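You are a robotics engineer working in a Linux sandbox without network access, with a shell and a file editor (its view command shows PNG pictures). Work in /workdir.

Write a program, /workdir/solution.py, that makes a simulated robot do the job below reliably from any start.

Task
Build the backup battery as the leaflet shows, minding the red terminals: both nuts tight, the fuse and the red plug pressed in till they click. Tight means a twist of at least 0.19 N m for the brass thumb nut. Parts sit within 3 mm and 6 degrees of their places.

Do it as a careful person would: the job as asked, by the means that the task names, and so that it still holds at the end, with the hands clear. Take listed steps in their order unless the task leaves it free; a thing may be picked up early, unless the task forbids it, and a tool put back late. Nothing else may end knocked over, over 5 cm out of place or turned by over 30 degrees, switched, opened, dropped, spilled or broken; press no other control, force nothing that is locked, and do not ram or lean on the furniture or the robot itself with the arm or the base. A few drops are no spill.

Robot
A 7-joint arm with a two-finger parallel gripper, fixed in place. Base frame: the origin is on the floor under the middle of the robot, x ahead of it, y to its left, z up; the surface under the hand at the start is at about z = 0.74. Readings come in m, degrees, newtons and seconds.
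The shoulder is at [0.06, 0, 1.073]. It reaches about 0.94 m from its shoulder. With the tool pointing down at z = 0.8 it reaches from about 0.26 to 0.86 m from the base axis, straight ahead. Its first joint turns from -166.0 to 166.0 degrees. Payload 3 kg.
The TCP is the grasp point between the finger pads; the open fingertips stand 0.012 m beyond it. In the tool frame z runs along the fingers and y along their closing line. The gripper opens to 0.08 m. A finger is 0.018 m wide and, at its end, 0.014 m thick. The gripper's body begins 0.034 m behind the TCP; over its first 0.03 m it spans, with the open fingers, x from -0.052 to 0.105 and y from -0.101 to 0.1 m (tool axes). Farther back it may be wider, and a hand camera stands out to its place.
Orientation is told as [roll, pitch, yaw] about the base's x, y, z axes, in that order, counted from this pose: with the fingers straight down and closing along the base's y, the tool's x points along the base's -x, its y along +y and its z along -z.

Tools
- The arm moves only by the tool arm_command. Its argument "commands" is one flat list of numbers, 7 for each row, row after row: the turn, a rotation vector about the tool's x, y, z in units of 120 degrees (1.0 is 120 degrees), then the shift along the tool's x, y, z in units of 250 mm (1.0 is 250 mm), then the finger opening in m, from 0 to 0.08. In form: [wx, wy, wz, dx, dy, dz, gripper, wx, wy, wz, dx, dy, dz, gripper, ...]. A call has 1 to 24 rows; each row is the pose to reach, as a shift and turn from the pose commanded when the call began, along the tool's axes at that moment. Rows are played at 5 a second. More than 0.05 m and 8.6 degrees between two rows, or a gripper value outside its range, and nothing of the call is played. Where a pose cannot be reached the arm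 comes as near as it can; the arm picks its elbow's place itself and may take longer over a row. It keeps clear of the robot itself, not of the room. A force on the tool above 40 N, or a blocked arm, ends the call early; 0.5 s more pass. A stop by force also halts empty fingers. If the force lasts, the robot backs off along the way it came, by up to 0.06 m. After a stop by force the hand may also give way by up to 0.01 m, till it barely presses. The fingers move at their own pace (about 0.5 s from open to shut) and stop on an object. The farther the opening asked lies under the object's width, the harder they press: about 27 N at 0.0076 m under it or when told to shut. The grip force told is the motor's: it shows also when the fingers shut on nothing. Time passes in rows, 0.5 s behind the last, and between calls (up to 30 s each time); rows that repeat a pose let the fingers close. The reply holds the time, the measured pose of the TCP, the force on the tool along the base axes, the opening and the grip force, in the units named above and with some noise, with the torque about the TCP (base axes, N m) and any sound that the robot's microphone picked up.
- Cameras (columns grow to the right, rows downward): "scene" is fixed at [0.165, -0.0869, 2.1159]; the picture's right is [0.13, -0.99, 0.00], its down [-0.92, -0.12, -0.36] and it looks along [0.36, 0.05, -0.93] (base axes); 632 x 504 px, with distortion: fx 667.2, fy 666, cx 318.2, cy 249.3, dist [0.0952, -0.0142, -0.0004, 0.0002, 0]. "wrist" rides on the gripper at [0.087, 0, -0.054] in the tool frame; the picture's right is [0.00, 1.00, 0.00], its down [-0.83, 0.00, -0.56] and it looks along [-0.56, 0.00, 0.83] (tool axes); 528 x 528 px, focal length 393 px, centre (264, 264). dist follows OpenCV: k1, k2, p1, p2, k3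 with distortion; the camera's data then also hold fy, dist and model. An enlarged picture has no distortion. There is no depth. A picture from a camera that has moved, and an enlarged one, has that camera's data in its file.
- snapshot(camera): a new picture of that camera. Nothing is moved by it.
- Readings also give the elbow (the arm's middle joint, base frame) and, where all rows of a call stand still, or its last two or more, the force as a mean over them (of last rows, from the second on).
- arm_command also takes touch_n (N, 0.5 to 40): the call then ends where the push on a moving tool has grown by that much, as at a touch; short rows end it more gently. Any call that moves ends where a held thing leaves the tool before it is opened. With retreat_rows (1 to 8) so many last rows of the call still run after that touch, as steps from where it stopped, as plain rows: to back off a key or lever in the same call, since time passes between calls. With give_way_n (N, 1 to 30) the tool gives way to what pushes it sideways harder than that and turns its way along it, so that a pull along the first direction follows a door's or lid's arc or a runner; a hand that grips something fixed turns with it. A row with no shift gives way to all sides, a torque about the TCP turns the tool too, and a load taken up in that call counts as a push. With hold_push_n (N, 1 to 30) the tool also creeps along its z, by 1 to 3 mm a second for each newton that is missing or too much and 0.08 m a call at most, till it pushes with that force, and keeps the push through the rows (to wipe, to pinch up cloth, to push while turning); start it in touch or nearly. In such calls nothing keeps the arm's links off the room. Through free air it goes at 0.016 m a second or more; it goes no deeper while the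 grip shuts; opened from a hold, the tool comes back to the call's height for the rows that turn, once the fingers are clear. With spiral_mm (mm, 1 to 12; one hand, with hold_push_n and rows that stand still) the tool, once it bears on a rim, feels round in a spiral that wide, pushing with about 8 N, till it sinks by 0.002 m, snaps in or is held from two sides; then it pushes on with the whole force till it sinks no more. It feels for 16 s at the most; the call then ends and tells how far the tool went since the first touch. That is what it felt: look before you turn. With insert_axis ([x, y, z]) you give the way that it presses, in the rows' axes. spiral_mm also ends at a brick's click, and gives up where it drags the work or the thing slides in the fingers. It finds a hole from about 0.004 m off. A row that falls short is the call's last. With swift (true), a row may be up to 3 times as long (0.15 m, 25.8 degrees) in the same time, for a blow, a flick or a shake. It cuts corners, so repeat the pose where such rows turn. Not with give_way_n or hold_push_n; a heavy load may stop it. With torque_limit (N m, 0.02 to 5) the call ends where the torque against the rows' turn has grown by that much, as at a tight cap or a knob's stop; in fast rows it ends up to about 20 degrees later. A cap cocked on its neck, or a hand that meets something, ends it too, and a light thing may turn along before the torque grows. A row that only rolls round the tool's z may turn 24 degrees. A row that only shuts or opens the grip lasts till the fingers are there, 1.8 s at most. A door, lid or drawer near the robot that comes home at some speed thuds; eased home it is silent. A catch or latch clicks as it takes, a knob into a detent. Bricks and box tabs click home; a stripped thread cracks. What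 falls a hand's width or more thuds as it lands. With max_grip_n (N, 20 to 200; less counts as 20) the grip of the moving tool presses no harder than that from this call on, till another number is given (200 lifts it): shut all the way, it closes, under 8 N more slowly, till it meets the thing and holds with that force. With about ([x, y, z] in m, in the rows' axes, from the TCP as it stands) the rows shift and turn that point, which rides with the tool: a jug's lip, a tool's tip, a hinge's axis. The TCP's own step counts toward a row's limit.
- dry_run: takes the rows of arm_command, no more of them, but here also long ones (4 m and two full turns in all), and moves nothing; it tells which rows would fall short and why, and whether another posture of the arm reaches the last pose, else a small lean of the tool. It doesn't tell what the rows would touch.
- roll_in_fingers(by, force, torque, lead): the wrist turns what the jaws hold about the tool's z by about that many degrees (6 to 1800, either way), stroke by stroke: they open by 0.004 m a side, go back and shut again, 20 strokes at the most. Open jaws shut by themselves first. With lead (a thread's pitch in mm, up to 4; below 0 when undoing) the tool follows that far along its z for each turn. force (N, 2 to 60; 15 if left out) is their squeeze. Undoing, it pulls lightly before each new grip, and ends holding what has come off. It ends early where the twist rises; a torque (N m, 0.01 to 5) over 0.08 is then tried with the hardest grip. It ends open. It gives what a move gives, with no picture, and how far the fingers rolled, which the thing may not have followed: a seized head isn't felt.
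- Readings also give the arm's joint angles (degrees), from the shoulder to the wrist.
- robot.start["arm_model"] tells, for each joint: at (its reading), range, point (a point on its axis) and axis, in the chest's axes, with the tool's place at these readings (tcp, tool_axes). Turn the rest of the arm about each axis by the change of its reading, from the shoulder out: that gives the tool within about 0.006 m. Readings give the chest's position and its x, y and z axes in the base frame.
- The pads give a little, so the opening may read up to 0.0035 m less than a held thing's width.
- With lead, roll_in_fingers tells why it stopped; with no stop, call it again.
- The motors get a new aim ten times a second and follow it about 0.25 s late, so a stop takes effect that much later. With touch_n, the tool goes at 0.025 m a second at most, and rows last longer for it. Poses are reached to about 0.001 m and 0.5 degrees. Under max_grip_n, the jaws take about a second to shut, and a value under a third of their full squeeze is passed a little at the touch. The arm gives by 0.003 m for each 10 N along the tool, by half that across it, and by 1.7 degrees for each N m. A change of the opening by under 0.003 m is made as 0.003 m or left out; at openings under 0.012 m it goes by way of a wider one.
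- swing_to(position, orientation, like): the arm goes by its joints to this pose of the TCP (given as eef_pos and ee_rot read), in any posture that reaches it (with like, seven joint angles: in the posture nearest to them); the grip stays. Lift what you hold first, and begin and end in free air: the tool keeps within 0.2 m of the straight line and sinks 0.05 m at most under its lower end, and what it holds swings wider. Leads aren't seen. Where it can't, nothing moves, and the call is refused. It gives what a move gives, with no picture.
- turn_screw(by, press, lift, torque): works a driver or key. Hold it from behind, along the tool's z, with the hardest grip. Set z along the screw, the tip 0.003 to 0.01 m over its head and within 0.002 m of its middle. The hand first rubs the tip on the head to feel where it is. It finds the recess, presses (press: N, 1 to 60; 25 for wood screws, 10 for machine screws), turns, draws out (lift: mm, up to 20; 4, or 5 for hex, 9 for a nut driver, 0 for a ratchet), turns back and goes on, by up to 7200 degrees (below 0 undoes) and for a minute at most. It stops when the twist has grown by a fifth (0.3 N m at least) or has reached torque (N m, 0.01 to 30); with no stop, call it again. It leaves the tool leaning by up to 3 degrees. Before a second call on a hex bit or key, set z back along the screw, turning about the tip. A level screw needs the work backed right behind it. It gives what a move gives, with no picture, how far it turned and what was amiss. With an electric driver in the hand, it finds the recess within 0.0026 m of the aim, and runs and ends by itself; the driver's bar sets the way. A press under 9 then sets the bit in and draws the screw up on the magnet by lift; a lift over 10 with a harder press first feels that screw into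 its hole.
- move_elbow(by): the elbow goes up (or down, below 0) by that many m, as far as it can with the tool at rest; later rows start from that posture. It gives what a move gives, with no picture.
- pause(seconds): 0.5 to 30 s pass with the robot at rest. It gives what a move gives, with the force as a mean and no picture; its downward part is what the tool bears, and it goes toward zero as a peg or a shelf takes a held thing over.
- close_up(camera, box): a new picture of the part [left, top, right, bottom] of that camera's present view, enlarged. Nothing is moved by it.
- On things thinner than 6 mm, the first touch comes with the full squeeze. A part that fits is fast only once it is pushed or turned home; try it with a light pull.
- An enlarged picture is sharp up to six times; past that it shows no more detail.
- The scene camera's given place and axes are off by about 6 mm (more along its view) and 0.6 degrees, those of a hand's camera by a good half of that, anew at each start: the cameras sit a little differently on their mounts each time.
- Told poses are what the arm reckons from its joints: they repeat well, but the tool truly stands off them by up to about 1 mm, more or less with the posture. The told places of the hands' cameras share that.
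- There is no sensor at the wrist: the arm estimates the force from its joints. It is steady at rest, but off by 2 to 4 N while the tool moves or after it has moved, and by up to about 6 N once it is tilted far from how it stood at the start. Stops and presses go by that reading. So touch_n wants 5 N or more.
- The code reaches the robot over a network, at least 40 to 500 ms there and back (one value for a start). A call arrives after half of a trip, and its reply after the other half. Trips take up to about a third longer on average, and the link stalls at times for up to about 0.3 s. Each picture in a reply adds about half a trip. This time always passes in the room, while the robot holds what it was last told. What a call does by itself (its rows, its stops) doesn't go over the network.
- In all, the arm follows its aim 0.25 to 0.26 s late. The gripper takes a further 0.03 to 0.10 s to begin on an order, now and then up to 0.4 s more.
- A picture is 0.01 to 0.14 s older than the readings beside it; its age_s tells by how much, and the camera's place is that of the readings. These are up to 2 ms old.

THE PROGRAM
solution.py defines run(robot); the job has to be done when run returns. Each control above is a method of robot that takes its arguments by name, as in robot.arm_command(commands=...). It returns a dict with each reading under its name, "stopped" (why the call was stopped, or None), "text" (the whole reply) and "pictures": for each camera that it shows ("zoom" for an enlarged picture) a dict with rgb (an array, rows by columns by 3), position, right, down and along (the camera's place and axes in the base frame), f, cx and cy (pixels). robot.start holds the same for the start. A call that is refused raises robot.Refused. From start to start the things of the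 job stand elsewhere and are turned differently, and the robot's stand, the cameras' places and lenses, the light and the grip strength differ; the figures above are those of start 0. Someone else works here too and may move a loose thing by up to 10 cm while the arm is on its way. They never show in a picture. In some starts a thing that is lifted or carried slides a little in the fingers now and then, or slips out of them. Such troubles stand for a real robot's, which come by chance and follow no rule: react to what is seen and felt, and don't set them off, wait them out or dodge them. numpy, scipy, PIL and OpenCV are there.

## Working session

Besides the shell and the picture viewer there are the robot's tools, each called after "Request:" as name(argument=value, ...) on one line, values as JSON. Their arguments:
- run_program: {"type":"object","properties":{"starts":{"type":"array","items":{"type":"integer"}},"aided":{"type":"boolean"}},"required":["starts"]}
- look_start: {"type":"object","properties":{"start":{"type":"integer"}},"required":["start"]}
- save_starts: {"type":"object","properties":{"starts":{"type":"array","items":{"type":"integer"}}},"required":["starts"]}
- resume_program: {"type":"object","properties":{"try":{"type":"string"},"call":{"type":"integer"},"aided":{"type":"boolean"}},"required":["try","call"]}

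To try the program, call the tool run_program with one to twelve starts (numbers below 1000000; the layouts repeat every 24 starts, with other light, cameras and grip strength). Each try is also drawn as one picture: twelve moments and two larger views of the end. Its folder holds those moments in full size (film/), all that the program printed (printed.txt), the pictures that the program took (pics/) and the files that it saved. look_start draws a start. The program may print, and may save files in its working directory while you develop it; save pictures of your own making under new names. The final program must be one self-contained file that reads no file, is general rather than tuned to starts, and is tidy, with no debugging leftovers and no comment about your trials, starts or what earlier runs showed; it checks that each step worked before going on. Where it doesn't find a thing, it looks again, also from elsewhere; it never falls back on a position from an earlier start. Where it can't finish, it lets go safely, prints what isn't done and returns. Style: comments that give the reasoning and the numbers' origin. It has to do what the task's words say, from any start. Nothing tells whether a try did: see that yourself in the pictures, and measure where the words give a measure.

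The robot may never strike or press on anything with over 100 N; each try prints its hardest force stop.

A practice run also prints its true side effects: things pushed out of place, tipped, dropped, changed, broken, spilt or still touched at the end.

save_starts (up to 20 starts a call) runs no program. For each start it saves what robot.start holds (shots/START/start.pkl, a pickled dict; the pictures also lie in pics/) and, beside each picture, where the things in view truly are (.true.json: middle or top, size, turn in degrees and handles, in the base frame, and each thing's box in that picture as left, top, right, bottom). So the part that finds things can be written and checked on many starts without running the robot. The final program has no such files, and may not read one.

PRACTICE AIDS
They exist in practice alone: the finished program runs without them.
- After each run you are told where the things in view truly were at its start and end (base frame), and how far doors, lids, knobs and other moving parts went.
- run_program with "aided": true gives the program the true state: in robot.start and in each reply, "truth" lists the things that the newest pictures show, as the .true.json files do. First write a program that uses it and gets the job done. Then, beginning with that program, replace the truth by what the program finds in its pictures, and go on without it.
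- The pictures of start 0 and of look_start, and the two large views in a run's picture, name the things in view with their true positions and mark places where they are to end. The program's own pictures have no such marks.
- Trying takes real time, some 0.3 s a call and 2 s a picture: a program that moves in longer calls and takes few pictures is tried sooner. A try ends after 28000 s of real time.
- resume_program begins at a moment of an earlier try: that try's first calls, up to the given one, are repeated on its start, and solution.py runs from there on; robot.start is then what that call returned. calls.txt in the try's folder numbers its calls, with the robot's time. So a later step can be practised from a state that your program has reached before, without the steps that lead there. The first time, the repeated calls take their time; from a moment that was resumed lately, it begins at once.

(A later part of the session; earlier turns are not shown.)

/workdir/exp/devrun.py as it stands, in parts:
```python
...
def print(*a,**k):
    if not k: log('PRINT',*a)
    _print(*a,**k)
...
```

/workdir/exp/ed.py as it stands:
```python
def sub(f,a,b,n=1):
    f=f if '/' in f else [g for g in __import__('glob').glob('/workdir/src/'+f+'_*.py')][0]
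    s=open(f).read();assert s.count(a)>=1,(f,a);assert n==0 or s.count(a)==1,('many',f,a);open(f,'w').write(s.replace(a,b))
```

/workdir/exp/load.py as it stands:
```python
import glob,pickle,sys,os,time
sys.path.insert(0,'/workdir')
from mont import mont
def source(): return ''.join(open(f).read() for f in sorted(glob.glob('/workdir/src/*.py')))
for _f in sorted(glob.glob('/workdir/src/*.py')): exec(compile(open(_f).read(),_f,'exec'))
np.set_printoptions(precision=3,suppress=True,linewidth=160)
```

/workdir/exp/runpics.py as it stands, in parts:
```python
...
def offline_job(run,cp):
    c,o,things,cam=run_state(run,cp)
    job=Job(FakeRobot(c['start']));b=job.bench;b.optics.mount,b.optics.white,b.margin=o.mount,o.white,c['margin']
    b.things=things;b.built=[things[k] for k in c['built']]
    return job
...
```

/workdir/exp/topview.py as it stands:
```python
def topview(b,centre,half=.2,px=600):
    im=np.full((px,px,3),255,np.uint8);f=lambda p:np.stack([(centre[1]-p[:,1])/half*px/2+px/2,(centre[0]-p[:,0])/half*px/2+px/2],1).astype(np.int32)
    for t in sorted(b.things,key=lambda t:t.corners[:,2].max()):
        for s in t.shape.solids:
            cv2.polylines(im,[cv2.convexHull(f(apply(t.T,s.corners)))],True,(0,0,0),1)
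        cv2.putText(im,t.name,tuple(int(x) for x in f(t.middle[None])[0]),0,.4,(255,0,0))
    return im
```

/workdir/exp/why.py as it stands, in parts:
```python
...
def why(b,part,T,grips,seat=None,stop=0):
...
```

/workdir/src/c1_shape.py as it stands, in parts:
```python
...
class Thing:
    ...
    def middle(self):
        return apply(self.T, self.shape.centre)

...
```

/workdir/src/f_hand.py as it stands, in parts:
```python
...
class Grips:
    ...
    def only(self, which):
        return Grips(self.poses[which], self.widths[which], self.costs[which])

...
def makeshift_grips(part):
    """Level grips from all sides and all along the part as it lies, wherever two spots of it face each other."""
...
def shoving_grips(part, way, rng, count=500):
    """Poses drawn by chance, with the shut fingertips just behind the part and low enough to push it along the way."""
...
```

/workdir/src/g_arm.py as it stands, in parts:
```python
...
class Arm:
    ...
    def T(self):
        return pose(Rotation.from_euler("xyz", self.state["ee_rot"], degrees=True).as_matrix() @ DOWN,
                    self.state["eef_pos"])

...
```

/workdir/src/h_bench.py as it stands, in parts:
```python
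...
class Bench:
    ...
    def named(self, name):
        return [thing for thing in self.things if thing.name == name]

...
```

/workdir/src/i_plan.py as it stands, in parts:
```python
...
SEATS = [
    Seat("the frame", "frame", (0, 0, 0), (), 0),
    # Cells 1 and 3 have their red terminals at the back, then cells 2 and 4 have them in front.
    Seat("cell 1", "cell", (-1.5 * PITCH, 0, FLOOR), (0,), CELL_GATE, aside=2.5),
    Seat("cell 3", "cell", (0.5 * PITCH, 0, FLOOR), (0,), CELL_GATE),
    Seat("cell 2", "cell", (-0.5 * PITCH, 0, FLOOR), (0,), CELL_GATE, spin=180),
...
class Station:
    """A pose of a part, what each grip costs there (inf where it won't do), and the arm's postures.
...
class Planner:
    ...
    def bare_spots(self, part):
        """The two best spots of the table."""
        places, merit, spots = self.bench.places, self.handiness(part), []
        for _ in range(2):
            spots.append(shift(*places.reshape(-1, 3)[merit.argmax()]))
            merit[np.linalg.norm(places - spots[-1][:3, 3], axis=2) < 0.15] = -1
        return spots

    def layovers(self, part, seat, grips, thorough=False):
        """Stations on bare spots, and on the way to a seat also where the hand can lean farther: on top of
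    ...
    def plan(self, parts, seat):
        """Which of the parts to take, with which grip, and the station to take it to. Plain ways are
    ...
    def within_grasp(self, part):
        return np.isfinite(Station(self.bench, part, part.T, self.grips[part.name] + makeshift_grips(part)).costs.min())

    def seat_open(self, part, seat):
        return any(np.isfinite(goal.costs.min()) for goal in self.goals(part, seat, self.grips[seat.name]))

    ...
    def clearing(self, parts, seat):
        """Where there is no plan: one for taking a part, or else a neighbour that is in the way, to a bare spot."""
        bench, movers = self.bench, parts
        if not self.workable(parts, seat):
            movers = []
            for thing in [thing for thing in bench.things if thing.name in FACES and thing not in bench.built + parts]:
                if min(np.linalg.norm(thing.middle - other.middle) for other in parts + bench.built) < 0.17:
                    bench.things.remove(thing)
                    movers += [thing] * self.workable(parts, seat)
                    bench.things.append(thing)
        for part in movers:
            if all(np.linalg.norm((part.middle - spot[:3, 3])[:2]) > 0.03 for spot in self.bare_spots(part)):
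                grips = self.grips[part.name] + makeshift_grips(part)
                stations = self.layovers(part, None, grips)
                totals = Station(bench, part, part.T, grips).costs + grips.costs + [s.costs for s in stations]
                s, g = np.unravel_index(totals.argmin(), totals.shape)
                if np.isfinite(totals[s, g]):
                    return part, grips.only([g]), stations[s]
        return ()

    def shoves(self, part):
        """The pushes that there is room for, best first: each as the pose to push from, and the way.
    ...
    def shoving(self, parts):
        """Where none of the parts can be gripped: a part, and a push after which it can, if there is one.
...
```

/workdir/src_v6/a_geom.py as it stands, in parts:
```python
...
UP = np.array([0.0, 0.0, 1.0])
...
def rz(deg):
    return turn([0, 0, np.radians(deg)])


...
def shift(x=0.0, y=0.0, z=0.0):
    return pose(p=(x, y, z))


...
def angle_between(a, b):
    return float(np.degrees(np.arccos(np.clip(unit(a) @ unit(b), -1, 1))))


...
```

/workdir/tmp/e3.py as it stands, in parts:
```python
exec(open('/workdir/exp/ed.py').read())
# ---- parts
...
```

```bash
cd /workdir && cat src/f_hand.py src/g_arm.py; cat tmp/d3.py exp/runpics.py
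```

```text
# ---------------------------------------------------------------- the hand and its clearance
# In mm and in the tool's axes, from the robot's description and from pictures of the hand.

PAD_MIDDLE, PAD_HALF, TIP = 2.8, 9, 12
FINGER = Shape([block("black", 0, 7.25, 18, 14.5, -6.5, TIP), block("white", 0, 18.5, 21, 16, -34.5, -23.5),
                block("white", 0, -4.5, 21, 9, -20, 0).moved(pose(rx(32), (0, 15.5 * MM, -6.5 * MM)))])
PALM = Shape([block("white", 0, 0, 41, 202, -52, -34.5), block("white", 0, 0, 50, 204, -80, -52),
              block("white", 0, 0, 64, 204, -127, -80), block("black", -36, 0, 32, 36, -85, -46),
              block("black", 0, 0, 26, 26, -13, 13).moved(pose(ry(-34), (0.093, 0, -0.067))),  # the camera
              block("black", 0, 0, 64, 22, -7, 7).moved(pose(ry(-21), (0.054, 0, -0.085))),  # its strut
              block("white", 0, -45, 64, 92, -158, -112), peg("white", 0, 0, 98, -292, -112)])  # the last joint
# The wrist and the forearm, from the middle of the sixth joint: y is its axis, z the next or the last one's.
WRIST = Shape([block("white", -44, -5, 88, 100, -70, 50), peg("white", 0, 0, 96, -128, 55).moved(pose(rx(90)))])
FOREARM = Shape([block("white", 0, 82, 72, 56, -200, 0), peg("white", 0, 0, 112, -400, -160)])
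TABLE_TOP = Thing("table", Shape([block("table", 0, 0, 3000, 3000, -100, 0)]), shift(z=TABLE))
FAR = 30 * MM  # clearances are told up to this


def fingers(T, opening):
    return [Thing("finger", FINGER, T @ pose(rz(a)) @ shift(y=opening / 2)) for a in (0, 180)]


def hand(opening):
    return fingers(np.eye(4), opening) + [Thing("palm", PALM, np.eye(4))]


def placed_boxes(boxes, T):
    boxes = boxes @ np.swapaxes(T[..., None, :3, :3], -1, -2)
    boxes[..., 0, :] += T[..., None, :3, 3]
    return boxes


def boxes_of(things):
    return np.concatenate([placed_boxes(thing.shape.boxes, thing.T) for thing in things])


def clearance(poses, moving, fixed, sweep=(0, 0, 0), far=FAR):
    """For each pose, the least gap between the moving things (given in its axes), swept along a
    line, and the fixed ones. Two boxes and a sweep are apart along a normal of two of their edges."""
    poses = np.reshape(poses, (-1, 4, 4))
    sweep = np.broadcast_to(sweep, (len(poses), 3)) / 2
    moving, fixed = boxes_of(moving), boxes_of(fixed)
    first, second = np.triu_indices(7, 1)
    result = np.full(len(poses), far)
    for start in range(0, len(poses), 200):
        a, s = placed_boxes(moving, poses[start:start + 200]), sweep[start:start + 200]
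        a[:, :, 0] += s[:, None]
        reach_a, reach_b = np.abs(a[:, :, 1:]).sum(2) + np.abs(s)[:, None] + far, np.abs(fixed[:, 1:]).sum(1)
        around = ((fixed[:, 0] - reach_b < (a[:, :, 0] + reach_a).max((0, 1)))
                  & (fixed[:, 0] + reach_b > (a[:, :, 0] - reach_a).min((0, 1)))).all(1)
        b, reach_b = fixed[around], reach_b[around]
        i, j, k = np.nonzero((np.abs(a[:, :, None, 0] - b[:, 0]) < reach_a[:, :, None] + reach_b).all(-1))
        edges = np.concatenate([a[i, j, 1:], b[k, 1:], s[i, None]], 1)
        normals = np.cross(edges[:, first], edges[:, second])
        length = np.linalg.norm(normals, axis=2)
        gaps = np.abs(normals @ (a[i, j, 0] - b[k, 0])[..., None])[..., 0]
        gaps -= np.abs(normals @ edges.transpose(0, 2, 1)).sum(2)
        np.minimum.at(result, start + i, np.where(length > 1e-10, gaps / (length + 1e-20), -1).max(1))
    return result


# ---------------------------------------------------------------- grips
# For each part, the pairs of faces that the pads can take: the turn about the part's z from its y
# to the closing line, the width, the faces' breadth, their lower and upper ends, the heights to
# aim at (all mm), and a cost for the less handy pairs.

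FACES = {
    "cell": [(0, 56, 27, 0, 87, (76, 55), 0), (90, 27, 56, 0, 87, (76, 50), 1)],
    "divider": [(0, 16, 2.6, 77, 100, (90,), 0), (90, 2.6, 16, 60, 100, (90,), 1), (0, 55, 2.6, 0, 75, (62,), 2)],
    "link": [(90, 14, 14, 5, 25, (16, 18), 0), (0, 14, 14, 5, 25, (16,), 0), (90, 44.6, 14, 0, 3.9, (4,), 4)],
    "lid": [(90, 12, 46, 17, 40, (31,), 0), (0, 48, 12, 17, 40, (31,), 0.3), (0, 70, 40, 0, 16, (8,), 3)],
    "nut": [(a, 25, 12, 4, 17, (10,), 0) for a in (0, 45, 90, 135)],
    "fuse": [(0, 29, 9, 11, 31, (22,), 0), (90, 9, 27, 11, 31, (23,), 0.3)],
    "plug": [(0, 30, 7, 17, 36.5, (27,), 0), (90, 7, 28, 17, 36.5, (28,), 0.3)],
}


class Grips:
    """Tool poses in a part's axes, with the width between the pads and a cost."""

    MAKESHIFT = 8  # from this cost on a grip may turn the part, and only serves to move it about the table

    def __init__(self, poses, widths, costs):
        self.poses, self.widths, self.costs = np.reshape(poses, (-1, 4, 4)), np.array(widths), np.array(costs, float)

    def only(self, which):
        return Grips(self.poses[which], self.widths[which], self.costs[which])

    def __add__(self, other):
        return Grips(*(np.concatenate([a, b]) for a, b in zip(vars(self).values(), vars(other).values())))


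def grips_on(name):
    """All round each pair of faces in steps of 6 degrees, with the pads on the middle or off it."""
    pad = np.array([(x, 0, z + PAD_MIDDLE) for x in np.linspace(-8.5, 8.5, 18) for z in np.linspace(-8.5, 8.5, 18)])
    part, grips = [Thing(name, SHAPES[name], np.eye(4))], Grips([], [], [])
    for spin, width, breadth, low, high, heights, extra in FACES[name]:
        full = min(breadth, 2 * PAD_HALF) * min(high - low, 2 * PAD_HALF)
        poses, costs = [], []
        for flip, lean, height in itertools.product((0, 180), range(-180, 180, 6), heights):
            R, side = ry(lean) @ rz(flip) @ DOWN, np.sign(lean)
            offsets = [(back, 0) for back in (0, 3, 6)]
            if name == "link" and abs(lean) < 20:  # their seats are close to the studs
                offsets += itertools.product((0, 3, 6), (-4, 4))
            if breadth < 3:  # for a plate that lies flat the fingers go right down to the table
                offsets += [(0, side * (PAD_HALF * np.abs(R[0]).sum() - breadth / 2 + 0.6))] * (36 < abs(lean) < 100)
            elif breadth < 15 and 20 < abs(lean) < 160:  # the part lies low, and the tool leans over it
                offsets += [(0, side * aside) for aside in (4, 7, 9.5)]
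            for back, aside in offsets:
                p = np.array([aside, 0, height]) - R[:, 2] * (PAD_MIDDLE + back)
                x, _, z = (pad @ R.T + p).T
                share = min(1, ((np.abs(x) < breadth / 2) & (z > low) & (z < high)).sum() / full)
                if share > (0.02 if breadth < 3 and aside else 0.22):
                    poses.append(pose(rz(spin)) @ pose(R, p * MM))
                    costs.append(1.5 * (1 - share) + 0.05 * (back + abs(aside)) + 0.02 * abs(heights[0] - height))
        free = clearance(poses, hand((width + 4) * MM), part, far=2 * MM) > 1 * MM
        grips += Grips(np.array(poses)[free], [width * MM] * free.sum(), np.array(costs)[free] + extra)
    return grips


def sliding_grips():
    """Grips to slide the battery by, in the frame's axes: on a pillar from its outer side, the lower the better."""
    poses, costs = [], []
    for height, end, flip, lean in itertools.product((60, 85, 105, 115), (0, 180), (0, 180), range(0, 81, 5)):
        R = ry(lean) @ rz(flip) @ DOWN
        poses.append(pose(rz(end)) @ pose(R, (np.array([STUD_X + 1, 0, height]) - R[:, 2] * PAD_MIDDLE) * MM))
        costs.append(height / 60)
    return Grips(poses, [68 * MM] * len(poses), costs)


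def makeshift_grips(part):
    """Level grips from all sides and all along the part as it lies, wherever two spots of it face each other."""
    points, centre, poses, widths, costs = part.surface, apply(part.T, part.shape.mass_centre), [], [], []
    square = heading(part.T[:3, np.abs(part.T[2, :3]).argmin()])
    for yaw in square + np.arange(0, 180, 15):
        along, across, height = ((points - centre) @ rz(yaw)).T
        for place in np.arange(-0.084, 0.09, 0.012):
            window = np.abs(along - place) < (PAD_HALF + 1) * MM
            if not along.min() + 4 * MM < place < along.max() - 4 * MM or not window.any():
                continue
            top = height[window].max()
            window &= height > top - 20 * MM
            low, high = across[window].min(), across[window].max()
            near, far = (np.c_[along, height][window & (np.abs(across - side) < 1 * MM)] for side in (low, high))
            askew = KDTree(near).query(far)[0].min() / (high - low + 2 * MM)
            if high - low > 0.072 or askew > 0.35:  # about the pads' friction
                continue
            # Pinched between two level edges, a part that isn't flat tends to roll out.
            rolling = max(np.ptp(near[:, 1]), np.ptp(far[:, 1])) < 3 * MM < 0.5 * np.ptp(height[window])
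            for flip, lean in itertools.product((0, 180), range(-45, 61, 15)):
                R = rz(yaw + flip) @ ry(lean) @ DOWN
                pad = centre + rz(yaw) @ (place, (low + high) / 2, top - 10 * MM)
                pad[2] = max(pad[2], TABLE + part.lift + (PAD_HALF * np.abs(R[2]).sum() + 1.2) * MM)
                poses.append(inv(part.T) @ pose(R, pad - R[:, 2] * PAD_MIDDLE * MM))
                widths.append(np.ceil((high - low) / (2 * MM)) * 2 * MM)
                costs.append(Grips.MAKESHIFT + 10 * askew + 4 * rolling + abs(place) / 0.015)
    grips = Grips(poses, widths, costs)
    grips.costs += 3 * sum(alike(grips.poses, tried) for tried in part.tried)
    return grips


def shoving_grips(part, way, rng, count=500):
    """Poses drawn by chance, with the shut fingertips just behind the part and low enough to push it along the way."""
    across, centre = np.cross(UP, way), apply(part.T, part.shape.mass_centre)
    points = part.surface - centre
    tips = np.array(list(itertools.product((-PAD_HALF, PAD_HALF), (-14.5, 14.5), [TIP]))) * MM
    leans = np.radians(rng.uniform((-30, -45, 0), (30, 65, 0), (count, 3)))
    R = turn(rng.uniform(-np.pi, np.pi, (count, 1)) * UP) @ turn(leans) @ DOWN
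    off_middle = rng.uniform(-0.6, 0.6, count)
    aside = off_middle * np.abs(points @ across).max()
    back = np.where(np.abs(points @ across - aside[:, None]) < 14 * MM, points @ way, 0).min(1)
    back -= (way @ R @ tips.T).max(1) + rng.uniform(2, 7, count) * MM
    p = centre + back[:, None] * way + aside[:, None] * across
    height = part.lift + rng.uniform(-0.5, 0.7, count).clip(0) * np.ptp(points[:, 2])
    p[:, 2] = TABLE + height.clip(0) + 1.2 * MM - (R[:, 2] @ tips.T).min(1)
    return Grips(inv(part.T) @ pose(R, p), np.zeros(count), 5 * np.abs(off_middle))


# ---------------------------------------------------------------- moving the arm

class Setback(Exception):
    """Something went amiss that a new look and a new try may mend."""


class Arm:
    GUARD = 10  # N: clear of the 2 to 6 N by which the force is misjudged in motion

    def __init__(self, robot):
        self.robot, self.state, self.kin = robot, robot.start, Kinematics(robot.start)
        self.aim, self.asked = self.T, min(self.opening, 0.08)  # the pose and the opening last commanded
        self.tip = np.zeros(3)  # the point, in the tool's axes, whose place matters most
        self.snapped = False  # whether a catch has been heard to snap
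        self.bumps = 0  # how often the robot has stopped at its own force limit

    @property
    def T(self):
        return pose(Rotation.from_euler("xyz", self.state["ee_rot"], degrees=True).as_matrix() @ DOWN,
                    self.state["eef_pos"])

    @property
    def q(self):
        return np.array(self.state["joint angles"], float)

    @property
    def opening(self):
        return float(self.state["opening"])

    def call(self, control, aim, **arguments):
        """Work one of the robot's controls. Tells whether it ran through without a stop."""
        try:
            self.state = getattr(self.robot, control)(**arguments)
        except self.robot.Refused as refusal:
            raise Setback(f"{control} was refused: {refusal}") from None
        self.aim = self.T if self.state["stopped"] else aim
        self.bumps += "its limit" in str(self.state["stopped"])
        self.snapped |= any(word in str(self.state.get("heard")) for word in ("snap", "click"))
        return not self.state["stopped"]

    def play(self, origin, poses, jaws=None, **options):
        """One row for each pose, with an opening if given; origin stands for the pose last commanded."""
        jaws = [self.asked] * len(poses) if jaws is None else jaws
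        for first in range(0, len(poses), 24):
            local, openings = inv(origin) @ np.array(poses[first:first + 24]), jaws[first:first + 24]
            rows = np.column_stack([np.degrees(rotvec_of(local[:, :3, :3])) / 120, local[:, :3, 3] / 0.25, openings])
            origin, self.asked = origin @ local[-1], openings[-1]
            if not self.call("arm_command", origin, commands=rows.ravel().tolist(), **options):
                return False
        return True

    def roll(self, angles, jaws=None, **options):
        """Rows that only turn about the tool's z, by these angles from where it is."""
        return self.play(self.aim, [self.aim @ pose(rz(angle)) for angle in angles], jaws, **options)

    def move(self, *goals, step=0.03, **options):
        """Straight from goal to goal, at step (m) a row. The arm stays up to 1 mm off its aim, partly
        by chance and partly for good, so each move takes out 0.6 of what the last one left at the tip."""
        distance, angle = gap(self.aim, self.T)
        origin = self.T
        if distance < 3 * MM and angle < 0.6:
            origin = shift(*0.6 * (apply(self.T, self.tip) - apply(self.aim, self.tip))) @ self.aim
        poses = [origin]
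        for goal in goals:
            start = poses[-1]
            distance, angle = gap(start, goal)
            n = int(max(distance / step, angle / 7)) + 1
            poses += [between(start, goal, (k + 1) / n) for k in range(n)]
        return self.play(origin, poses[1:], **options)

    def feel(self, *goals, force=GUARD):
        """Like move, but slowly, and ending at a touch."""
        return self.move(*goals, step=0.01, touch_n=force)

    def swing(self, T, q):
        """Go by the joints to posture q; where the robot declines, lead the tool the same way by rows."""
        angles = Rotation.from_matrix(T[:3, :3] @ DOWN).as_euler("xyz", degrees=True)
        try:
            return self.call("swing_to", T, position=T[:3, 3].tolist(), orientation=angles.tolist(), like=q.tolist())
        except Setback:
            return self.move(*self.kin.forward(np.linspace(self.q, q, 12))[0][1:-1], T) and gap(self.T, T)[0] < 0.01

    def set_jaws(self, opening):
        self.roll([0] * 3, [min(opening, 0.08)] * 3)
exec(open('/workdir/exp/dropsim.py').read())
for run,cp,k in eval(sys.argv[1]):
    job=offline_job(run,cp);job.bench.travel=lambda T,q:None;t=time.time()
    print(run,sim_place(job,SEATS[k]),'%.0fs'%(time.time()-t),flush=True)
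import json
from PIL import Image
def getpic(path):
    p=json.load(open(path.replace('.png','.json')));p['rgb']=np.array(Image.open(path).convert('RGB'));return p
def run_state(run,cp):
    c=pickle.load(open(f'/workdir/runs/{run}/cp_{cp}.pkl','rb'))
    o=Optics();o.mount,o.white=c['mount'],c['white']
    things=[Thing(n,SHAPES.get(n) or Shape([block("table",0,29,s[0]/MM,60,0,305)]),T) for n,T,s,v in c['things']]
    st=c['start'];T0=pose(Rotation.from_euler("xyz",st["ee_rot"],degrees=True).as_matrix()@DOWN,st["eef_pos"])
    cam=inv(T0)@View(st['pictures']['wrist'],o).told
    return c,o,things,cam
def runview(run,name,o,cam,opening):
    v=View(getpic(f'/workdir/runs/{run}/pics/{name}.png'),o);T=v.told@inv(cam);v.cover=fingers(T,opening);return v,T
def six(D): return f'{D[:3,3]*1e3}mm {np.degrees(rotvec_of(D[:3,:3]))}deg'
class FakeRobot:
    Refused=RuntimeError
    def __init__(s,start): s.start=start
def offline_job(run,cp):
    c,o,things,cam=run_state(run,cp)
    job=Job(FakeRobot(c['start']));b=job.bench;b.optics.mount,b.optics.white,b.margin=o.mount,o.white,c['margin']
    b.things=things;b.built=[things[k] for k in c['built']]
    return job
def callpics(run):
    """call number -> picture name"""
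    calls=[l.split() for l in open(f'/workdir/runs/{run}/calls.txt')]
    shots=[int(c[0]) for c in calls if c and c[-1] in('snapshot','close_up')]
    fs=sorted(glob.glob(f'/workdir/runs/{run}/pics/*.png'),key=lambda f:int(os.path.basename(f).split('_')[0]))
    fs=[os.path.basename(f)[:-4] for f in fs if 'scene' not in f]
    return dict(zip(shots[::-1],fs[::-1]))
```

```bash
cd /workdir && cat exp/dropsim.py exp/plansim.py exp/topview.py exp/why.py exp/chaos.py exp/hooks.py exp/full.py
```

```text
exec(open('/workdir/exp/why.py').read())
def stable(shape,rng,kicks=2):
    P=shape.corners-shape.mass_centre;h=lambda n:-(P@n.T).min(0)
    best=None
    for _ in range(kicks):
        n=unit(rng.normal(size=3))
        for size in np.geomspace(.06,.001,150):
            c=unit(n+rng.normal(size=(30,3))*size);c[0]=n;n=c[h(c).argmin()]
        if best is None or h(n[None])[0]<h(best[None])[0]: best=n
    return best
def staged(S,k):
    job=sim_job(S);b=job.bench
    for seat in SEATS[1:k]:
        part=min([p for p in b.named(seat.name) if p not in b.built],key=lambda p:np.linalg.norm(p.middle[:2]))
        part.T=seat_pose(seat,b.built);b.built.append(part)
    return job
def lay(part,up,yaw,xy):
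    R=rz(yaw)@tipping(up,UP);part.T=laid(part.shape,R[None],np.array([xy[:2]]),0)[0];canon(part)
def canon(part):
    if part.name=='nut' and abs(part.T[2,2])<.8:
        x=unit(np.cross(UP,part.T[:3,2]));part.T=pose(np.array([x,np.cross(part.T[:3,2],x),part.T[:3,2]]).T,part.T[:3,3])
exec(open('/workdir/exp/load.py').read());exec(open('/workdir/exp/runpics.py').read());exec(open('/workdir/exp/dev.py').read())
def sim_job(S):
    c=pickle.load(open(f'/workdir/tmp/cp_{S}.pkl' if S!='0' else '/workdir/runs/026_start0/cp_0.pkl','rb'));job=Job(FakeRobot(c['start']));b=job.bench;b.margin=c['margin']
    b.things=[Thing(n,SHAPES.get(n) or Shape([block("table",0,29,s[0]/MM,60,0,305)]),T) for n,T,s,v in c['things']];b.built=b.named('frame')
    b.travel=lambda T,q:None
    return job
def sim_place(job,seat):
    b=job.bench;out=''
    for k in range(8):
        parts=[p for p in b.named(seat.name) if p not in b.built]
        try:
            r=job.planner.plan(parts,seat)
            if not r:
                r=job.planner.clearing(parts,seat)
                if r: out+=' CLEAR '+r[0].name
            if not r and job.planner.seat_open(parts[0],seat):
                t=time.time();push=job.planner.shoving(parts)
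                if push:
                    p,g,way=push;out+=f' SHOVE {(way*1e3).round()} lean{angle_between((p.T@g.poses[0])[:3,2],-UP):.0f} {time.time()-t:.0f}s';p.T=shift(*way)@p.T;continue
            if not r:
                t=time.time();g,way=job.planner.make_room(parts,seat);b.shift_battery(shift(*way)@b.built[0].T);job.slid+=way
                out+=f' SLIDE {(way*1e3).round()} z{g.poses[0][2,3]*1e3:.0f} lean{angle_between(g.poses[0][:3,2],-UP):.0f} {time.time()-t:.0f}s';continue
            part,g,st=r
        except Setback as e: out+=f' !!{e} {[p.middle.round(2) for p in parts]}';break
        A=part.T@g.poses[0];B=st.T@g.poses[0]
        out+=' %.0f>%.0f'%(angle_between(A[:3,2],-UP),angle_between(B[:3,2],-UP))
        part.T=st.T
        if st.rest is not st: out+=('slot' if st.in_holder else 'tip')+'%.0f'%gap(st.T,st.rest.T)[1];part.T=st.rest.T
        if g.costs[0]>=8: out+='M'
        if not st.seat: out+='[%.0f]'%angle_between(part.T[:3,2],UP)
        out+='S' if st.seat and st.seat is not seat else 'H' if not st.seat and part.lift>.01 else ''
        if st.stop>seat.stop: out+='(drop %.0f)'%(st.stop*1e3)
        if st.seat is seat: break
    else: out+=' !!loop'
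    part=part if not '!!' in out else parts[0]
    part.T=nearest_twin(seat.name,seat_pose(seat,b.built),part.T);b.built.append(part)
    try:
        if seat.name=='nut': job.hover_over(part,(35,-35),20*MM)
        elif seat.stop: job.hover_over(part,(0,),45*MM)
    except Setback as e: out+=f' !!{e}'
    if np.linalg.norm(job.slid)>.04:
        if job.planner.slide_grip(-job.slid): b.shift_battery(shift(*-job.slid)@b.built[0].T);job.slid*=0;out+=' BACK'
        else: out+=' !!noback'
    return out
def topview(b,centre,half=.2,px=600):
    im=np.full((px,px,3),255,np.uint8);f=lambda p:np.stack([(centre[1]-p[:,1])/half*px/2+px/2,(centre[0]-p[:,0])/half*px/2+px/2],1).astype(np.int32)
    for t in sorted(b.things,key=lambda t:t.corners[:,2].max()):
        for s in t.shape.solids:
            cv2.polylines(im,[cv2.convexHull(f(apply(t.T,s.corners)))],True,(0,0,0),1)
        cv2.putText(im,t.name,tuple(int(x) for x in f(t.middle[None])[0]),0,.4,(255,0,0))
    return im
exec(open('/workdir/exp/plansim.py').read());exec(open('/workdir/exp/topview.py').read())
def why(b,part,T,grips,seat=None,stop=0):
    st=Station(b,part,T,grips,seat,stop);tools=T@grips.poses;kin=b.arm.kin;ways=way_up(tools)*st.rise
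    u=(tools[:,2,2]<-.15)&(np.abs(tools[:,2,1])<.65);out=[f'n {len(u)} down {u.sum()}']
    k=np.nonzero(u)[0]
    for name,obs in [('table',[TABLE_TOP,part.at(T)])]+[(t.name,[t]) for t in b.things if t is not part]:
        if not len(k): break
        ok=np.array([clearance(tools[i],hand(ajar(grips.widths[i])),obs,ways[i],7*MM)[0]>(0 if name=='table' else 1*MM) for i in k])
        if not ok.all(): out.append(f'{name} -{(~ok).sum()}')
        k=k[ok]
    if len(k):
        low,r=kin.postures(tools[k]);high,l=kin.solve(pose(p=ways[k])@tools[k],low,steps=20)
        a=np.minimum(b.arm_room(low),b.arm_room(high))>9*MM
        out.append(f'left {len(k)} reached {r.sum()} lifted {(r&l).sum()} armroom {(r&l&a).sum()} final {np.isfinite(st.costs).sum()}')
    return ', '.join(out)
CH=np.random.default_rng(int(START));DROPPED=[];P_DROP=0.3
@after(_Job,'take')
def _(s,part,grip):
    yield
    arm,b=s.arm,s.bench
    if part in DROPPED or CH.random()>P_DROP: return
    DROPPED.append(part)
    goal=shift(*CH.normal(size=2)*.015)@arm.T
    if CH.random()<.6:
        a0,a1,q=b.loft(arm.T,arm.q,.19);b.go(a0,a1)
        d=(b.built[0].middle-b.load().middle)*(1,1,0)*CH.uniform(0,.9)
        goal=shift(*d)@arm.T
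        if not (arm.kin.solve(goal,arm.q)[1][0] and b.clear_between(arm.T,goal)): goal=shift(*d*.05)@arm.T
    n=int(gap(arm.T,goal)[0]/.02)+4;rows=[between(arm.T,goal,(k+1)/n) for k in range(n)]
    log('CHAOS drop',part.name,'from',apply(goal@b.in_hand,part.shape.centre))
    arm.play(arm.T,rows+[goal]*3,[0]*(n-2)+[min(.08,b.width+.02)]*5);arm.set_jaws(0);b.check_hold()
_place,_fasten=_Job.place,_Job.fasten
def place(s,seat):
    try: return _place(s,seat)
    except Setback as e:
        if seat.name in('cell','lid'): raise
        print('SKIPPED',seat.label,e);checkpoint(s,'fail%d'%s.done)
        if s.bench.held: s.withdraw()
        s.bench.built.append(Thing(seat.name,SHAPES[seat.name],seat_pose(seat,s.bench.built)))
def fasten(s,part,seat):
    if part: _fasten(s,part,seat)
_Job.place,_Job.fasten=place,fasten
@after(Planner,'clearing')
def _(s,parts,seat):
    checkpoint(J[0],'clear%d'%J[0].arm.robot.n);r=yield
    log('CLEARING',r and r[0].name)
@after(Planner,'plan')
def _(s,parts,seat):
    t=time.time();r=yield
    if not r: log('plan',seat.label,'NONE %.1fs'%(time.time()-t));return
    part,g,st=r
    A=part.T@g.poses[0];B=st.T@g.poses[0]
    log('plan',seat.label,'at',part.middle,'w',g.widths[0]*1e3,'tcp',g.poses[0][:3,3]*1e3,'lean %.0f>%.0f'%(angle_between(A[:3,2],-UP),angle_between(B[:3,2],-UP)),'seat' if st.seat else 'slot' if st.in_holder else f'table {st.T[:3,3]} tilt {angle_between(st.T[:3,2],UP):.0f}>{angle_between(st.rest.T[:3,2],UP):.0f}','cost %.1f'%g.costs[0],'%.1fs'%(time.time()-t))
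@after(Planner,'replan')
def _(s,seat,regrip):
    st=yield
    log('replan',regrip,None if not st else 'seat' if st.seat else f'table {st.T[:3,3]}')
LAST={}
@after(Bench,'locate')
def _(s,*a,**k):
    LAST['locate']=yield
_adjust=adjust
def adjust(*a,**k):
    LAST['adjust']=r=_adjust(*a,**k)
    if a[0][0].name=='nut' and a[4][2]==.01 and a[4][0]==.5: log('   nut %.2f'%r,(inv(J[0].bench.built[0].T)@a[0][0].T)[:3,3]*1e3-(0,0,LID_Z))
    return r
@after(Bench,'sight_holder')
def _(s,views):
    h=s.named('holder')[0];old=h.T;e=yield
    log('  holder %.2f'%e,six(inv(old)@h.T));save(views,[h]+views[0].cover[2:],s.things,'hold')
@after(Bench,'shows')
def _(s,*a):
    LAST['shows']=yield
@after(Bench,'look')
def _(s,*a,**k):
    LAST['views']=yield
@after(Bench,'inspect')
def _(s,part):
    old=part.T;yield
    log('  inspect',np.array(LAST['locate']),six(inv(old)@part.T),'lift %.1f tilt %.0f'%(part.lift*1e3,angle_between(part.T[:3,2],UP)));save(part.views,[part],s.things,'insp')
@after(Bench,'sight_load')
def _(s,views):
    old=s.in_hand;yield
    log('  load %.2f'%s.load_edges,six(inv(old)@s.in_hand),'g',s.arm.opening,s.arm.state['grip_force'])
    if len(views)==1: save(views,[s.load()],s.things,'load')
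@after(Bench,'sight_battery')
def _(s,views,closely=()):
    old=s.built[0].T;e=yield
    log('  battery %.2f'%e,six(inv(old)@s.built[0].T));save(views,s.built+views[0].cover[2:],s.things,'bat')
@after(Bench,'recover')
def _(s,thing):
    old=thing.middle;log('  recover',thing.name,old,'shows',LAST.get('shows'))
    if 'views' in LAST: save(LAST['views'],[t for t in s.things if t.name!='leaflet'],s.things,'lost')
    yield
    log('  found',thing.middle,np.array(LAST['locate']),'lift %.1f tilt %.0f'%(thing.lift*1e3,angle_between(thing.T[:3,2],UP)))
    if thing.views: save(thing.views,[thing],s.things,'found')
@after(Job,'sits')
def _(s,part,seat,stop=0):
    r=yield
    if not r or part in s.bench.things: log('  sits' if r else '  SITS NOT',six(inv(seat_pose(seat,s.bench.built))@nearest_twin(part.name,part.T,seat_pose(seat,s.bench.built))))
@after(Job,'verify')
def _(s,part,seat,stop=0):
    r=yield
    log('VERIFY',seat.label,r,'%.2f'%LAST['adjust'],'%.2f'%LAST['shows'][0]);save(LAST['views'],[part],s.bench.things,'ver')
@after(Job,'slide')
def _(s,g,way):
    A=s.bench.built[0].T@g.poses[0];log('SLIDE',way*1e3,'tcp',g.poses[0][:3,3]*1e3,'lean %.0f'%angle_between(A[:3,2],-UP));yield
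    log('  slid',s.slid*1e3)
@after(Job,'place')
def _(s,seat):
    checkpoint(s,str(s.done));yield
@after(Arm,'roll')
def _(s,angles,jaws=None,**o):
    r=yield
    if o: log('   tight?',not r,s.state['torque'][2],s.state['wrist_force'])
@after(Bench,'survey')
def _(b):
    yield
    log('mount',six(b.optics.mount),'grip',b.arm.state['grip_force'])
    for t in b.things: log('   ',versus(t,[]))
@after(Job,'shove')
def _(s,part,g,way):
    A=part.T@g.poses[0];old=part.middle;log('SHOVE',part.name,old,way*1e3,'lean %.0f'%angle_between(A[:3,2],-UP));yield
    log('  shoved',(part.middle-old)*1e3)
@after(Bench,'review')
def _(s,point):
    log('REVIEW',point);yield
_run=run
_Job=Job
def Job(robot):
    J[0]=_Job(robot if isinstance(robot,Counting) else Counting(robot));return J[0]
def run(robot):
    try: _run(robot)
    except Exception: log(traceback.format_exc());_print('CRASH',traceback.format_exc()[-300:])
    log('END real',round(time.time()-T0),'cpu',round(time.process_time()),'rss',__import__('resource').getrusage(0).ru_maxrss//1024)
```

```bash
cd /workdir && cat > tmp/d4.py <<'E'
exec(open('/workdir/exp/dropsim.py').read())
job=offline_job('033_start55','fail6');b=job.bench;b.travel=lambda T,q:None;P=job.planner;seat=SEATS[7]
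for t in b.things: print(t.name,t.middle.round(3),'built' if t in b.built else '', 'tilt %.0f'%angle_between(t.T[:3,2],UP))
parts=[p for p in b.named('divider') if p not in b.built]
im1=topview(b,np.array([.55,0]),.45)
for k in range(3):
    p=parts[0]
    print('grasp',P.within_grasp(p),'seat',P.seat_open(p,seat),why(b,p,p.T,P.grips['divider']+makeshift_grips(p)))
    print('spots',[s[:3,3].round(3) for s in P.bare_spots(p)])
    print('plan',P.plan(parts,seat),'clear',P.clearing(parts,seat))
    r=P.shoving(parts)
    if not r: break
    p,g,way=r;p.T=shift(*way)@p.T;print('shove',way,p.middle)
cv2.imwrite('tmp/m.png',np.hstack([im1,topview(b,np.array([.55,0]),.45)]))
E
time python3 tmp/d4.py
```

```text
leaflet [0.897 0.1   0.858]  tilt 30
frame [ 0.633 -0.005  0.821] built tilt 0
rack [0.706 0.239 0.755]  tilt 0
lid [ 0.801 -0.255  0.768]  tilt 27
link [ 0.522 -0.212  0.749]  tilt 100
link [ 0.567 -0.338  0.753]  tilt 0
stand [ 0.726 -0.272  0.756]  tilt 0
rail [ 0.535 -0.168  0.747]  tilt 0
holder [ 0.615 -0.271  0.748]  tilt 0
nut [ 0.431 -0.162  0.748]  tilt 2
cell [0.635 0.041 0.8  ] built tilt 1
cell [ 0.632 -0.02   0.799] built tilt 0
cell [0.634 0.009 0.8  ] built tilt 1
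cell [ 0.631 -0.05   0.8  ] built tilt 1
divider [0.635 0.025 0.815] built tilt 4
divider [0.766 0.202 0.753]  tilt 100
divider [ 0.634 -0.005  0.814] built tilt 1
fuse [ 0.722 -0.095  0.744]  tilt 90
plug [ 0.493 -0.079  0.749]  tilt 108
link [0.505 0.047 0.753]  tilt 0
nut [ 0.516 -0.008  0.748]  tilt 0
grasp False seat True n 1666 down 1093, table -618, leaflet -472, rack -3
spots [array([0.453, 0.254, 0.74 ]), array([ 0.379, -0.352,  0.74 ])]
plan () clear ()
shove [-0.014 -0.079  0.   ] [0.752 0.123 0.753]
grasp True seat True n 1666 down 1093, table -618, leaflet -449, frame -13, rack -3, left 10 reached 10 lifted 10 armroom 9 final 9
spots [array([0.453, 0.254, 0.74 ]), array([ 0.379, -0.352,  0.74 ])]
plan () clear ()
shove [-0.014 -0.079  0.   ] [0.738 0.045 0.753]
grasp True seat True n 1666 down 1093, table -618, leaflet -400, frame -60, cell -9, cell -1, left 5 reached 5 lifted 5 armroom 3 final 3
spots [array([0.453, 0.254, 0.74 ]), array([ 0.379, -0.352,  0.74 ])]
plan () clear ()
shove [ 0.004 -0.025  0.   ] [0.743 0.02  0.753]
real	0m37.776s
user	0m37.071s
sys	0m0.925s
```

View /workdir/tmp/m.png

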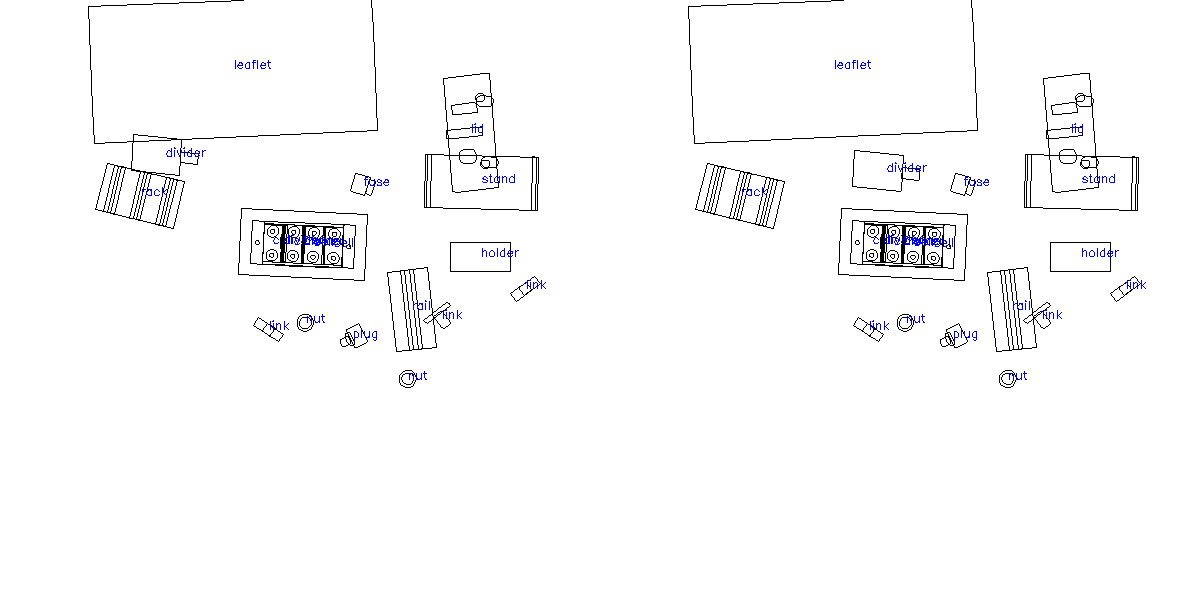

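```bash
cd /workdir && cat exp/ed.py && cat > tmp/e5.py <<'E'
exec(open('/workdir/exp/ed.py').read())
sub('i','''                stations = self.layovers(part, None, grips)
                totals = Station(bench, part, part.T, grips).costs + grips.costs + [s.costs for s in stations]
                s, g = np.unravel_index(totals.argmin(), totals.shape)
                if np.isfinite(totals[s, g]):
                    return part, grips.only([g]), stations[s]
''','''                stations = self.layovers(part, None, grips)
                ends = [station.costs for station in stations] + [np.full(len(grips.costs), self.DEAD_END)]
                totals = Station(bench, part, part.T, grips).costs + grips.costs + ends
                s, g = np.unravel_index(totals.argmin(), totals.shape)
                if np.isfinite(totals[s, g]):
                    return part, grips.only([g]), (stations + [None])[s]
''')
E
python3 tmp/e5.py
cat > tmp/d4.py <<'E'
exec(open('/workdir/exp/dropsim.py').read())
job=offline_job('033_start52','clear328');b=job.bench;b.travel=lambda T,q:None;P=job.planner;seat=SEATS[4]
for t in b.things: print(t.name,t.middle.round(3),'built' if t in b.built else '', 'tilt %.0f'%angle_between(t.T[:3,2],UP))
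parts=[p for p in b.named('cell') if p not in b.built];p=parts[0]
im1=topview(b,p.middle,.2)
print('grasp',P.within_grasp(p),'seat',P.seat_open(p,seat),why(b,p,p.T,P.grips['cell']+makeshift_grips(p)))
for angle in range(0,360,40):
    g=shoving_grips(p,rz(angle)[:,0],b.rng);print(angle,why(b,p,p.T,g))
print(P.shoves(p))
cv2.imwrite('tmp/m.png',im1)
E
time python3 tmp/d4.py
```

```text
def sub(f,a,b,n=1):
    f=f if '/' in f else [g for g in __import__('glob').glob('/workdir/src/'+f+'_*.py')][0]
    s=open(f).read();assert s.count(a)>=1,(f,a);assert n==0 or s.count(a)==1,('many',f,a);open(f,'w').write(s.replace(a,b))
leaflet [0.617 0.932 0.858]  tilt 30
frame [0.499 0.542 0.82 ] built tilt 0
divider [0.355 0.754 0.796]  tilt 0
divider [0.39  0.735 0.796]  tilt 0
divider [0.425 0.715 0.796]  tilt 0
rack [0.39  0.735 0.755]  tilt 0
lid [0.562 0.639 0.764]  tilt 28
fuse [0.81  0.221 0.744]  tilt 90
plug [0.376 0.463 0.749]  tilt 108
link [0.705 0.315 0.768]  tilt 1
link [0.517 0.322 0.753]  tilt 0
link [0.793 0.297 0.753]  tilt 0
stand [0.734 0.416 0.756]  tilt 0
rail [0.572 0.381 0.747]  tilt 0
holder [0.684 0.305 0.748]  tilt 0
nut [0.595 0.237 0.748]  tilt 6
nut [0.671 0.52  0.748]  tilt 0
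cell [0.467 0.573 0.798] built tilt 1
cell [0.509 0.531 0.799] built tilt 1
cell [0.458 0.666 0.762]  tilt 95
cell [0.488 0.552 0.799] built tilt 1
grasp False seat True n 1592 down 1031, table -408, leaflet -11, frame -439, divider -3, divider -127, divider -23, rack -6, lid -10, left 4 reached 0 lifted 0 armroom 0 final 0
0 n 500 down 500, table -233, frame -122, divider -90, divider -29, divider -16, rack -2, left 8 reached 8 lifted 8 armroom 8 final 8
40 n 500 down 500, table -209, frame -230, divider -22, divider -20, divider -4, left 15 reached 15 lifted 15 armroom 15 final 14
80 n 500 down 500, table -205, frame -295
120 n 500 down 500, table -235, leaflet -4, frame -240, divider -1, lid -15, cell -2, left 3 reached 0 lifted 0 armroom 0 final 0
160 n 500 down 500, table -241, leaflet -9, frame -159, divider -5, lid -81, cell -1, cell -1, left 3 reached 0 lifted 0 armroom 0 final 0
200 n 500 down 500, table -214, leaflet -22, frame -74, divider -3, divider -36, lid -149, left 2 reached 0 lifted 0 armroom 0 final 0
240 n 500 down 500, table -231, leaflet -19, frame -17, divider -16, divider -33, divider -57, lid -66, left 61 reached 1 lifted 1 armroom 1 final 1
280 n 500 down 500, table -208, leaflet -10, frame -23, divider -120, divider -64, divider -42, rack -4, lid -6, left 23 reached 1 lifted 1 armroom 0 final 0
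320 n 500 down 500, table -247, leaflet -1, frame -71, divider -124, divider -42, divider -15
[(<__main__.Grips object at 0x7f7d05728f50>, array([0.023, 0.009, 0.   ])), (<__main__.Grips object at 0x7f7d05729cd0>, array([0.019, 0.016, 0.   ])), (<__main__.Grips object at 0x7f7d2113ef90>, array([0.038, 0.014, 0.   ])), (<__main__.Grips object at 0x7f7d057297f0>, array([0.031, 0.026, 0.   ]))]
real	0m13.229s
user	0m11.580s
sys	0m1.189s
```

View /workdir/tmp/m.png

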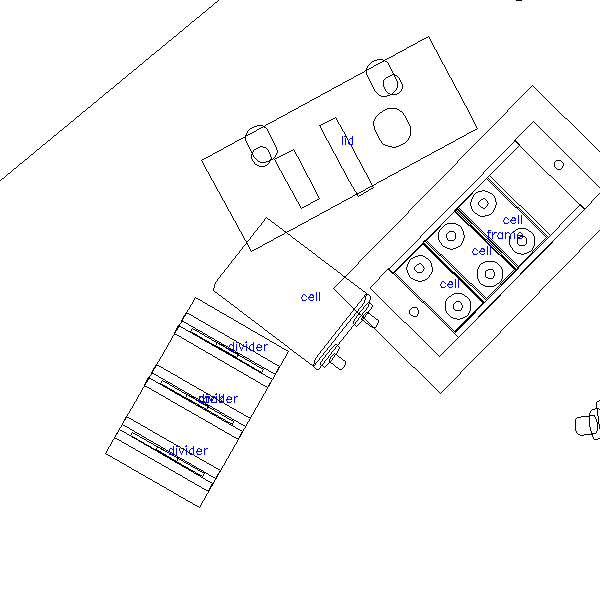

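```bash
cd /workdir; cat tmp/r1.py exp/replay.py exp/plansim_main.py exp/devrun.py
```

```text
exec(open('/workdir/exp/replay.py').read())
for S in sys.argv[1:]:
    t=time.time();job,d=replay(S);print('start',S,'%.0fs'%(time.time()-t));report(job,d)
    for th in job.bench.things:
        if th.name in('nut','link','fuse','plug'):
            c=[u for u in d['truth'] if TRUE.get(u['name'])==th.name]
            if not c: continue
            u=min(c,key=lambda u:np.linalg.norm(th.middle-u['centre']))
            if abs(angle_between(th.T[:3,2],UP)-u['tilt'])>10: print('  TILT',versus(th,d['truth']))
    sys.stdout.flush()
exec(open('/workdir/exp/load.py').read());exec(open('/workdir/exp/runpics.py').read());exec(open('/workdir/exp/dev.py').read())
def replay(S):
    d=pickle.load(open(f'/workdir/tmp/sv_{S}.pkl','rb'));job=Job(FakeRobot(d['start']));b=job.bench
    rec=d['rec'];mk=lambda r:View(r['pic'],b.optics,fingers(r['T'],.08))
    b.sweep=lambda aside=0:[mk(r) for r in rec[:-5]]
    b.vantage=lambda *a,**k:None
    it=iter(rec[-5:]);b.look=lambda *a,**k:[mk(next(it))]
    b.scores={}
    old=b.seek
    def seek(th,views,rests):
        ol=b.locate;L=[]
        def loc(t,*a,**k):
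            r=ol(t,*a,**k);L.append((round(float(r[0]),2),round(float(r[1]),2)));return r
        b.locate=loc;r=old(th,views,rests);b.locate=ol;b.scores[id(th)]=L
        if not r: print('   not found',th.name,L)
        b.keep=getattr(b,'keep',[])+[th];return r
    b.seek=seek
    b.survey();return job,d
def report(job,d,full=False):
    b=job.bench;truth=d['truth'];TRUE['divider rack']='rack';used=set()
    for t in b.things:
        c=[(np.linalg.norm(t.middle-u['centre']),i) for i,u in enumerate(truth) if TRUE.get(u['name'])==t.name]
        if t.name=='leaflet': continue
        e,i=min(c) if c else (9,-1);used.add(i);u=truth[i]
        tilt=angle_between(t.T[:3,2],UP);dy=(heading(t.T[:3,0])-u["yaw"]+180)%360-180
        if t.name not in('frame','cell','lid'): dy=(dy+90)%180-90
        if t.name in('rail','plug'): dy=0
        L=b.scores.get(id(t),[])
        bad=(e>.004 and (i>=0 or t.name not in('rack','stand','rail','holder'))) or i>=0 and (abs(dy)>4 and t.name not in('nut','fuse')) or len(L)>1
        if bad or full: print('  ',versus(t,truth),L[:5])
    for i,u in enumerate(truth):
        if i not in used and u['name'] in TRUE: print('   MISSED',u['name'],u['centre'],u['yaw'],u['tilt'])
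exec(open('/workdir/exp/plansim.py').read())
for S in sys.argv[1:]:
    job=sim_job(S);t=time.time()
    print(S,' |'.join(seat.name[0]+sim_place(job,seat) for seat in SEATS[1:]),'%.0fs'%(time.time()-t),flush=True)
import os,pickle,time,sys,traceback,copy
exec(open('/workdir/exp/dev.py').read())
np.set_printoptions(precision=2,suppress=True,linewidth=170)
START=os.getcwd().split('start')[-1]
LOG=open('log.txt','w');T0=time.time();J=[None];NV=[0]
def log(*a): print(f'[{J[0].arm.robot.n if J[0] else 0:4d} {J[0].arm.state["t"] if J[0] else 0:6.1f}]',*a,file=LOG,flush=True)
_print=print
def print(*a,**k):
    if not k: log('PRINT',*a)
    _print(*a,**k)
class Counting:
    def __init__(s,r,start=None,n=0): s.r=r;s.start=start or r.start;s.n=n;s.Refused=r.Refused;s.truth=s.start.get('truth')
    def __getattr__(s,k):
        def f(**a):
            try: r=getattr(s.r,k)(**a)
            except s.Refused as e: log('   REFUSED',k,str(e)[:200],a if k=='swing_to' else '',J[0].arm.q,J[0].arm.T[:3,3]);raise
            s.n+=1
            if r.get('truth'): s.truth=r['truth']
            extra=[l for l in r['text'].split('\n') if l.split(':')[0] not in KNOWN] if k not in('snapshot','close_up') else []
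            if r.get('stopped') or extra: log('   !',k,str(r.get('stopped'))[:110],'F',r.get('wrist_force'),'g',r.get('opening'),r.get('heard'),[e for e in extra if not e.startswith('stopped')])
            return r
        return f
KNOWN={'t','eef_pos','ee_rot','wrist_force','mean force','torque','opening','grip_force','joint angles','elbow','chest position','chest axes',"joints allow a turn about the tool's z of",'truth','stops so far'}
def six(D): return f'{D[:3,3]*1e3}mm {np.degrees(rotvec_of(D[:3,:3]))}deg'
def after(cls,name):
    def deco(f):
        old=getattr(cls,name)
        def new(self,*a,**k):
            pre=f(self,*a,**k)
            if pre is not None: next(pre)
            r=old(self,*a,**k)
            if pre is not None:
                try: pre.send(r)
                except StopIteration: pass
            return r
        setattr(cls,name,new)
    return deco
def save(views,things,others,tag):
    NV[0]+=1;n=f'v{J[0].arm.robot.n:04d}_{tag}'
    cv2.imwrite(n+'.jpg',np.hstack([draw(v,things,others) for v in views[:2]])[...,::-1])
def pic(v): return dict(rgb=v.rgb,position=v.told[:3,3],right=v.told[:3,0],down=v.told[:3,1],along=v.told[:3,2],f=v.f,cx=v.middle[0],cy=v.middle[1])
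def checkpoint(job,tag):
    b=job.bench
    pickle.dump(dict(n=job.arm.robot.n,start=job.arm.robot.start,mount=b.optics.mount,white=b.optics.white,margin=b.margin,
      things=[(t.name,t.T,t.shape.size,[(pic(v),[c.T for c in v.cover[:2]]) for v in t.views[:3]] if t not in b.built else []) for t in b.things],built=[b.things.index(t) for t in b.built if t in b.things],asked=job.arm.asked,aim=job.arm.aim),open(f'cp_{tag}.pkl','wb'))
    log('checkpoint',tag,'real',round(time.time()-T0))
def restore(robot,path):
    c=pickle.load(open(path,'rb'));job=Job(Counting(robot,c['start'],c['n']));b=job.bench;J[0]=job
    b.optics.mount,b.optics.white,b.margin=c['mount'],c['white'],c['margin']
    for name,T,size,views in c['things']:
        b.things.append(Thing(name,SHAPES.get(name) or Shape([block("table",0,29,size[0]/MM,60,0,305)]),T))
        b.things[-1].views=[View(p,b.optics,[Thing('finger',FINGER,T) for T in cov]) for p,cov in views]
    b.built=[b.things[k] for k in c['built']];job.arm.asked=c['asked']
    if robot.start is not c['start']: job.arm.call('pause',c['aim'],seconds=.5)
    return job
```

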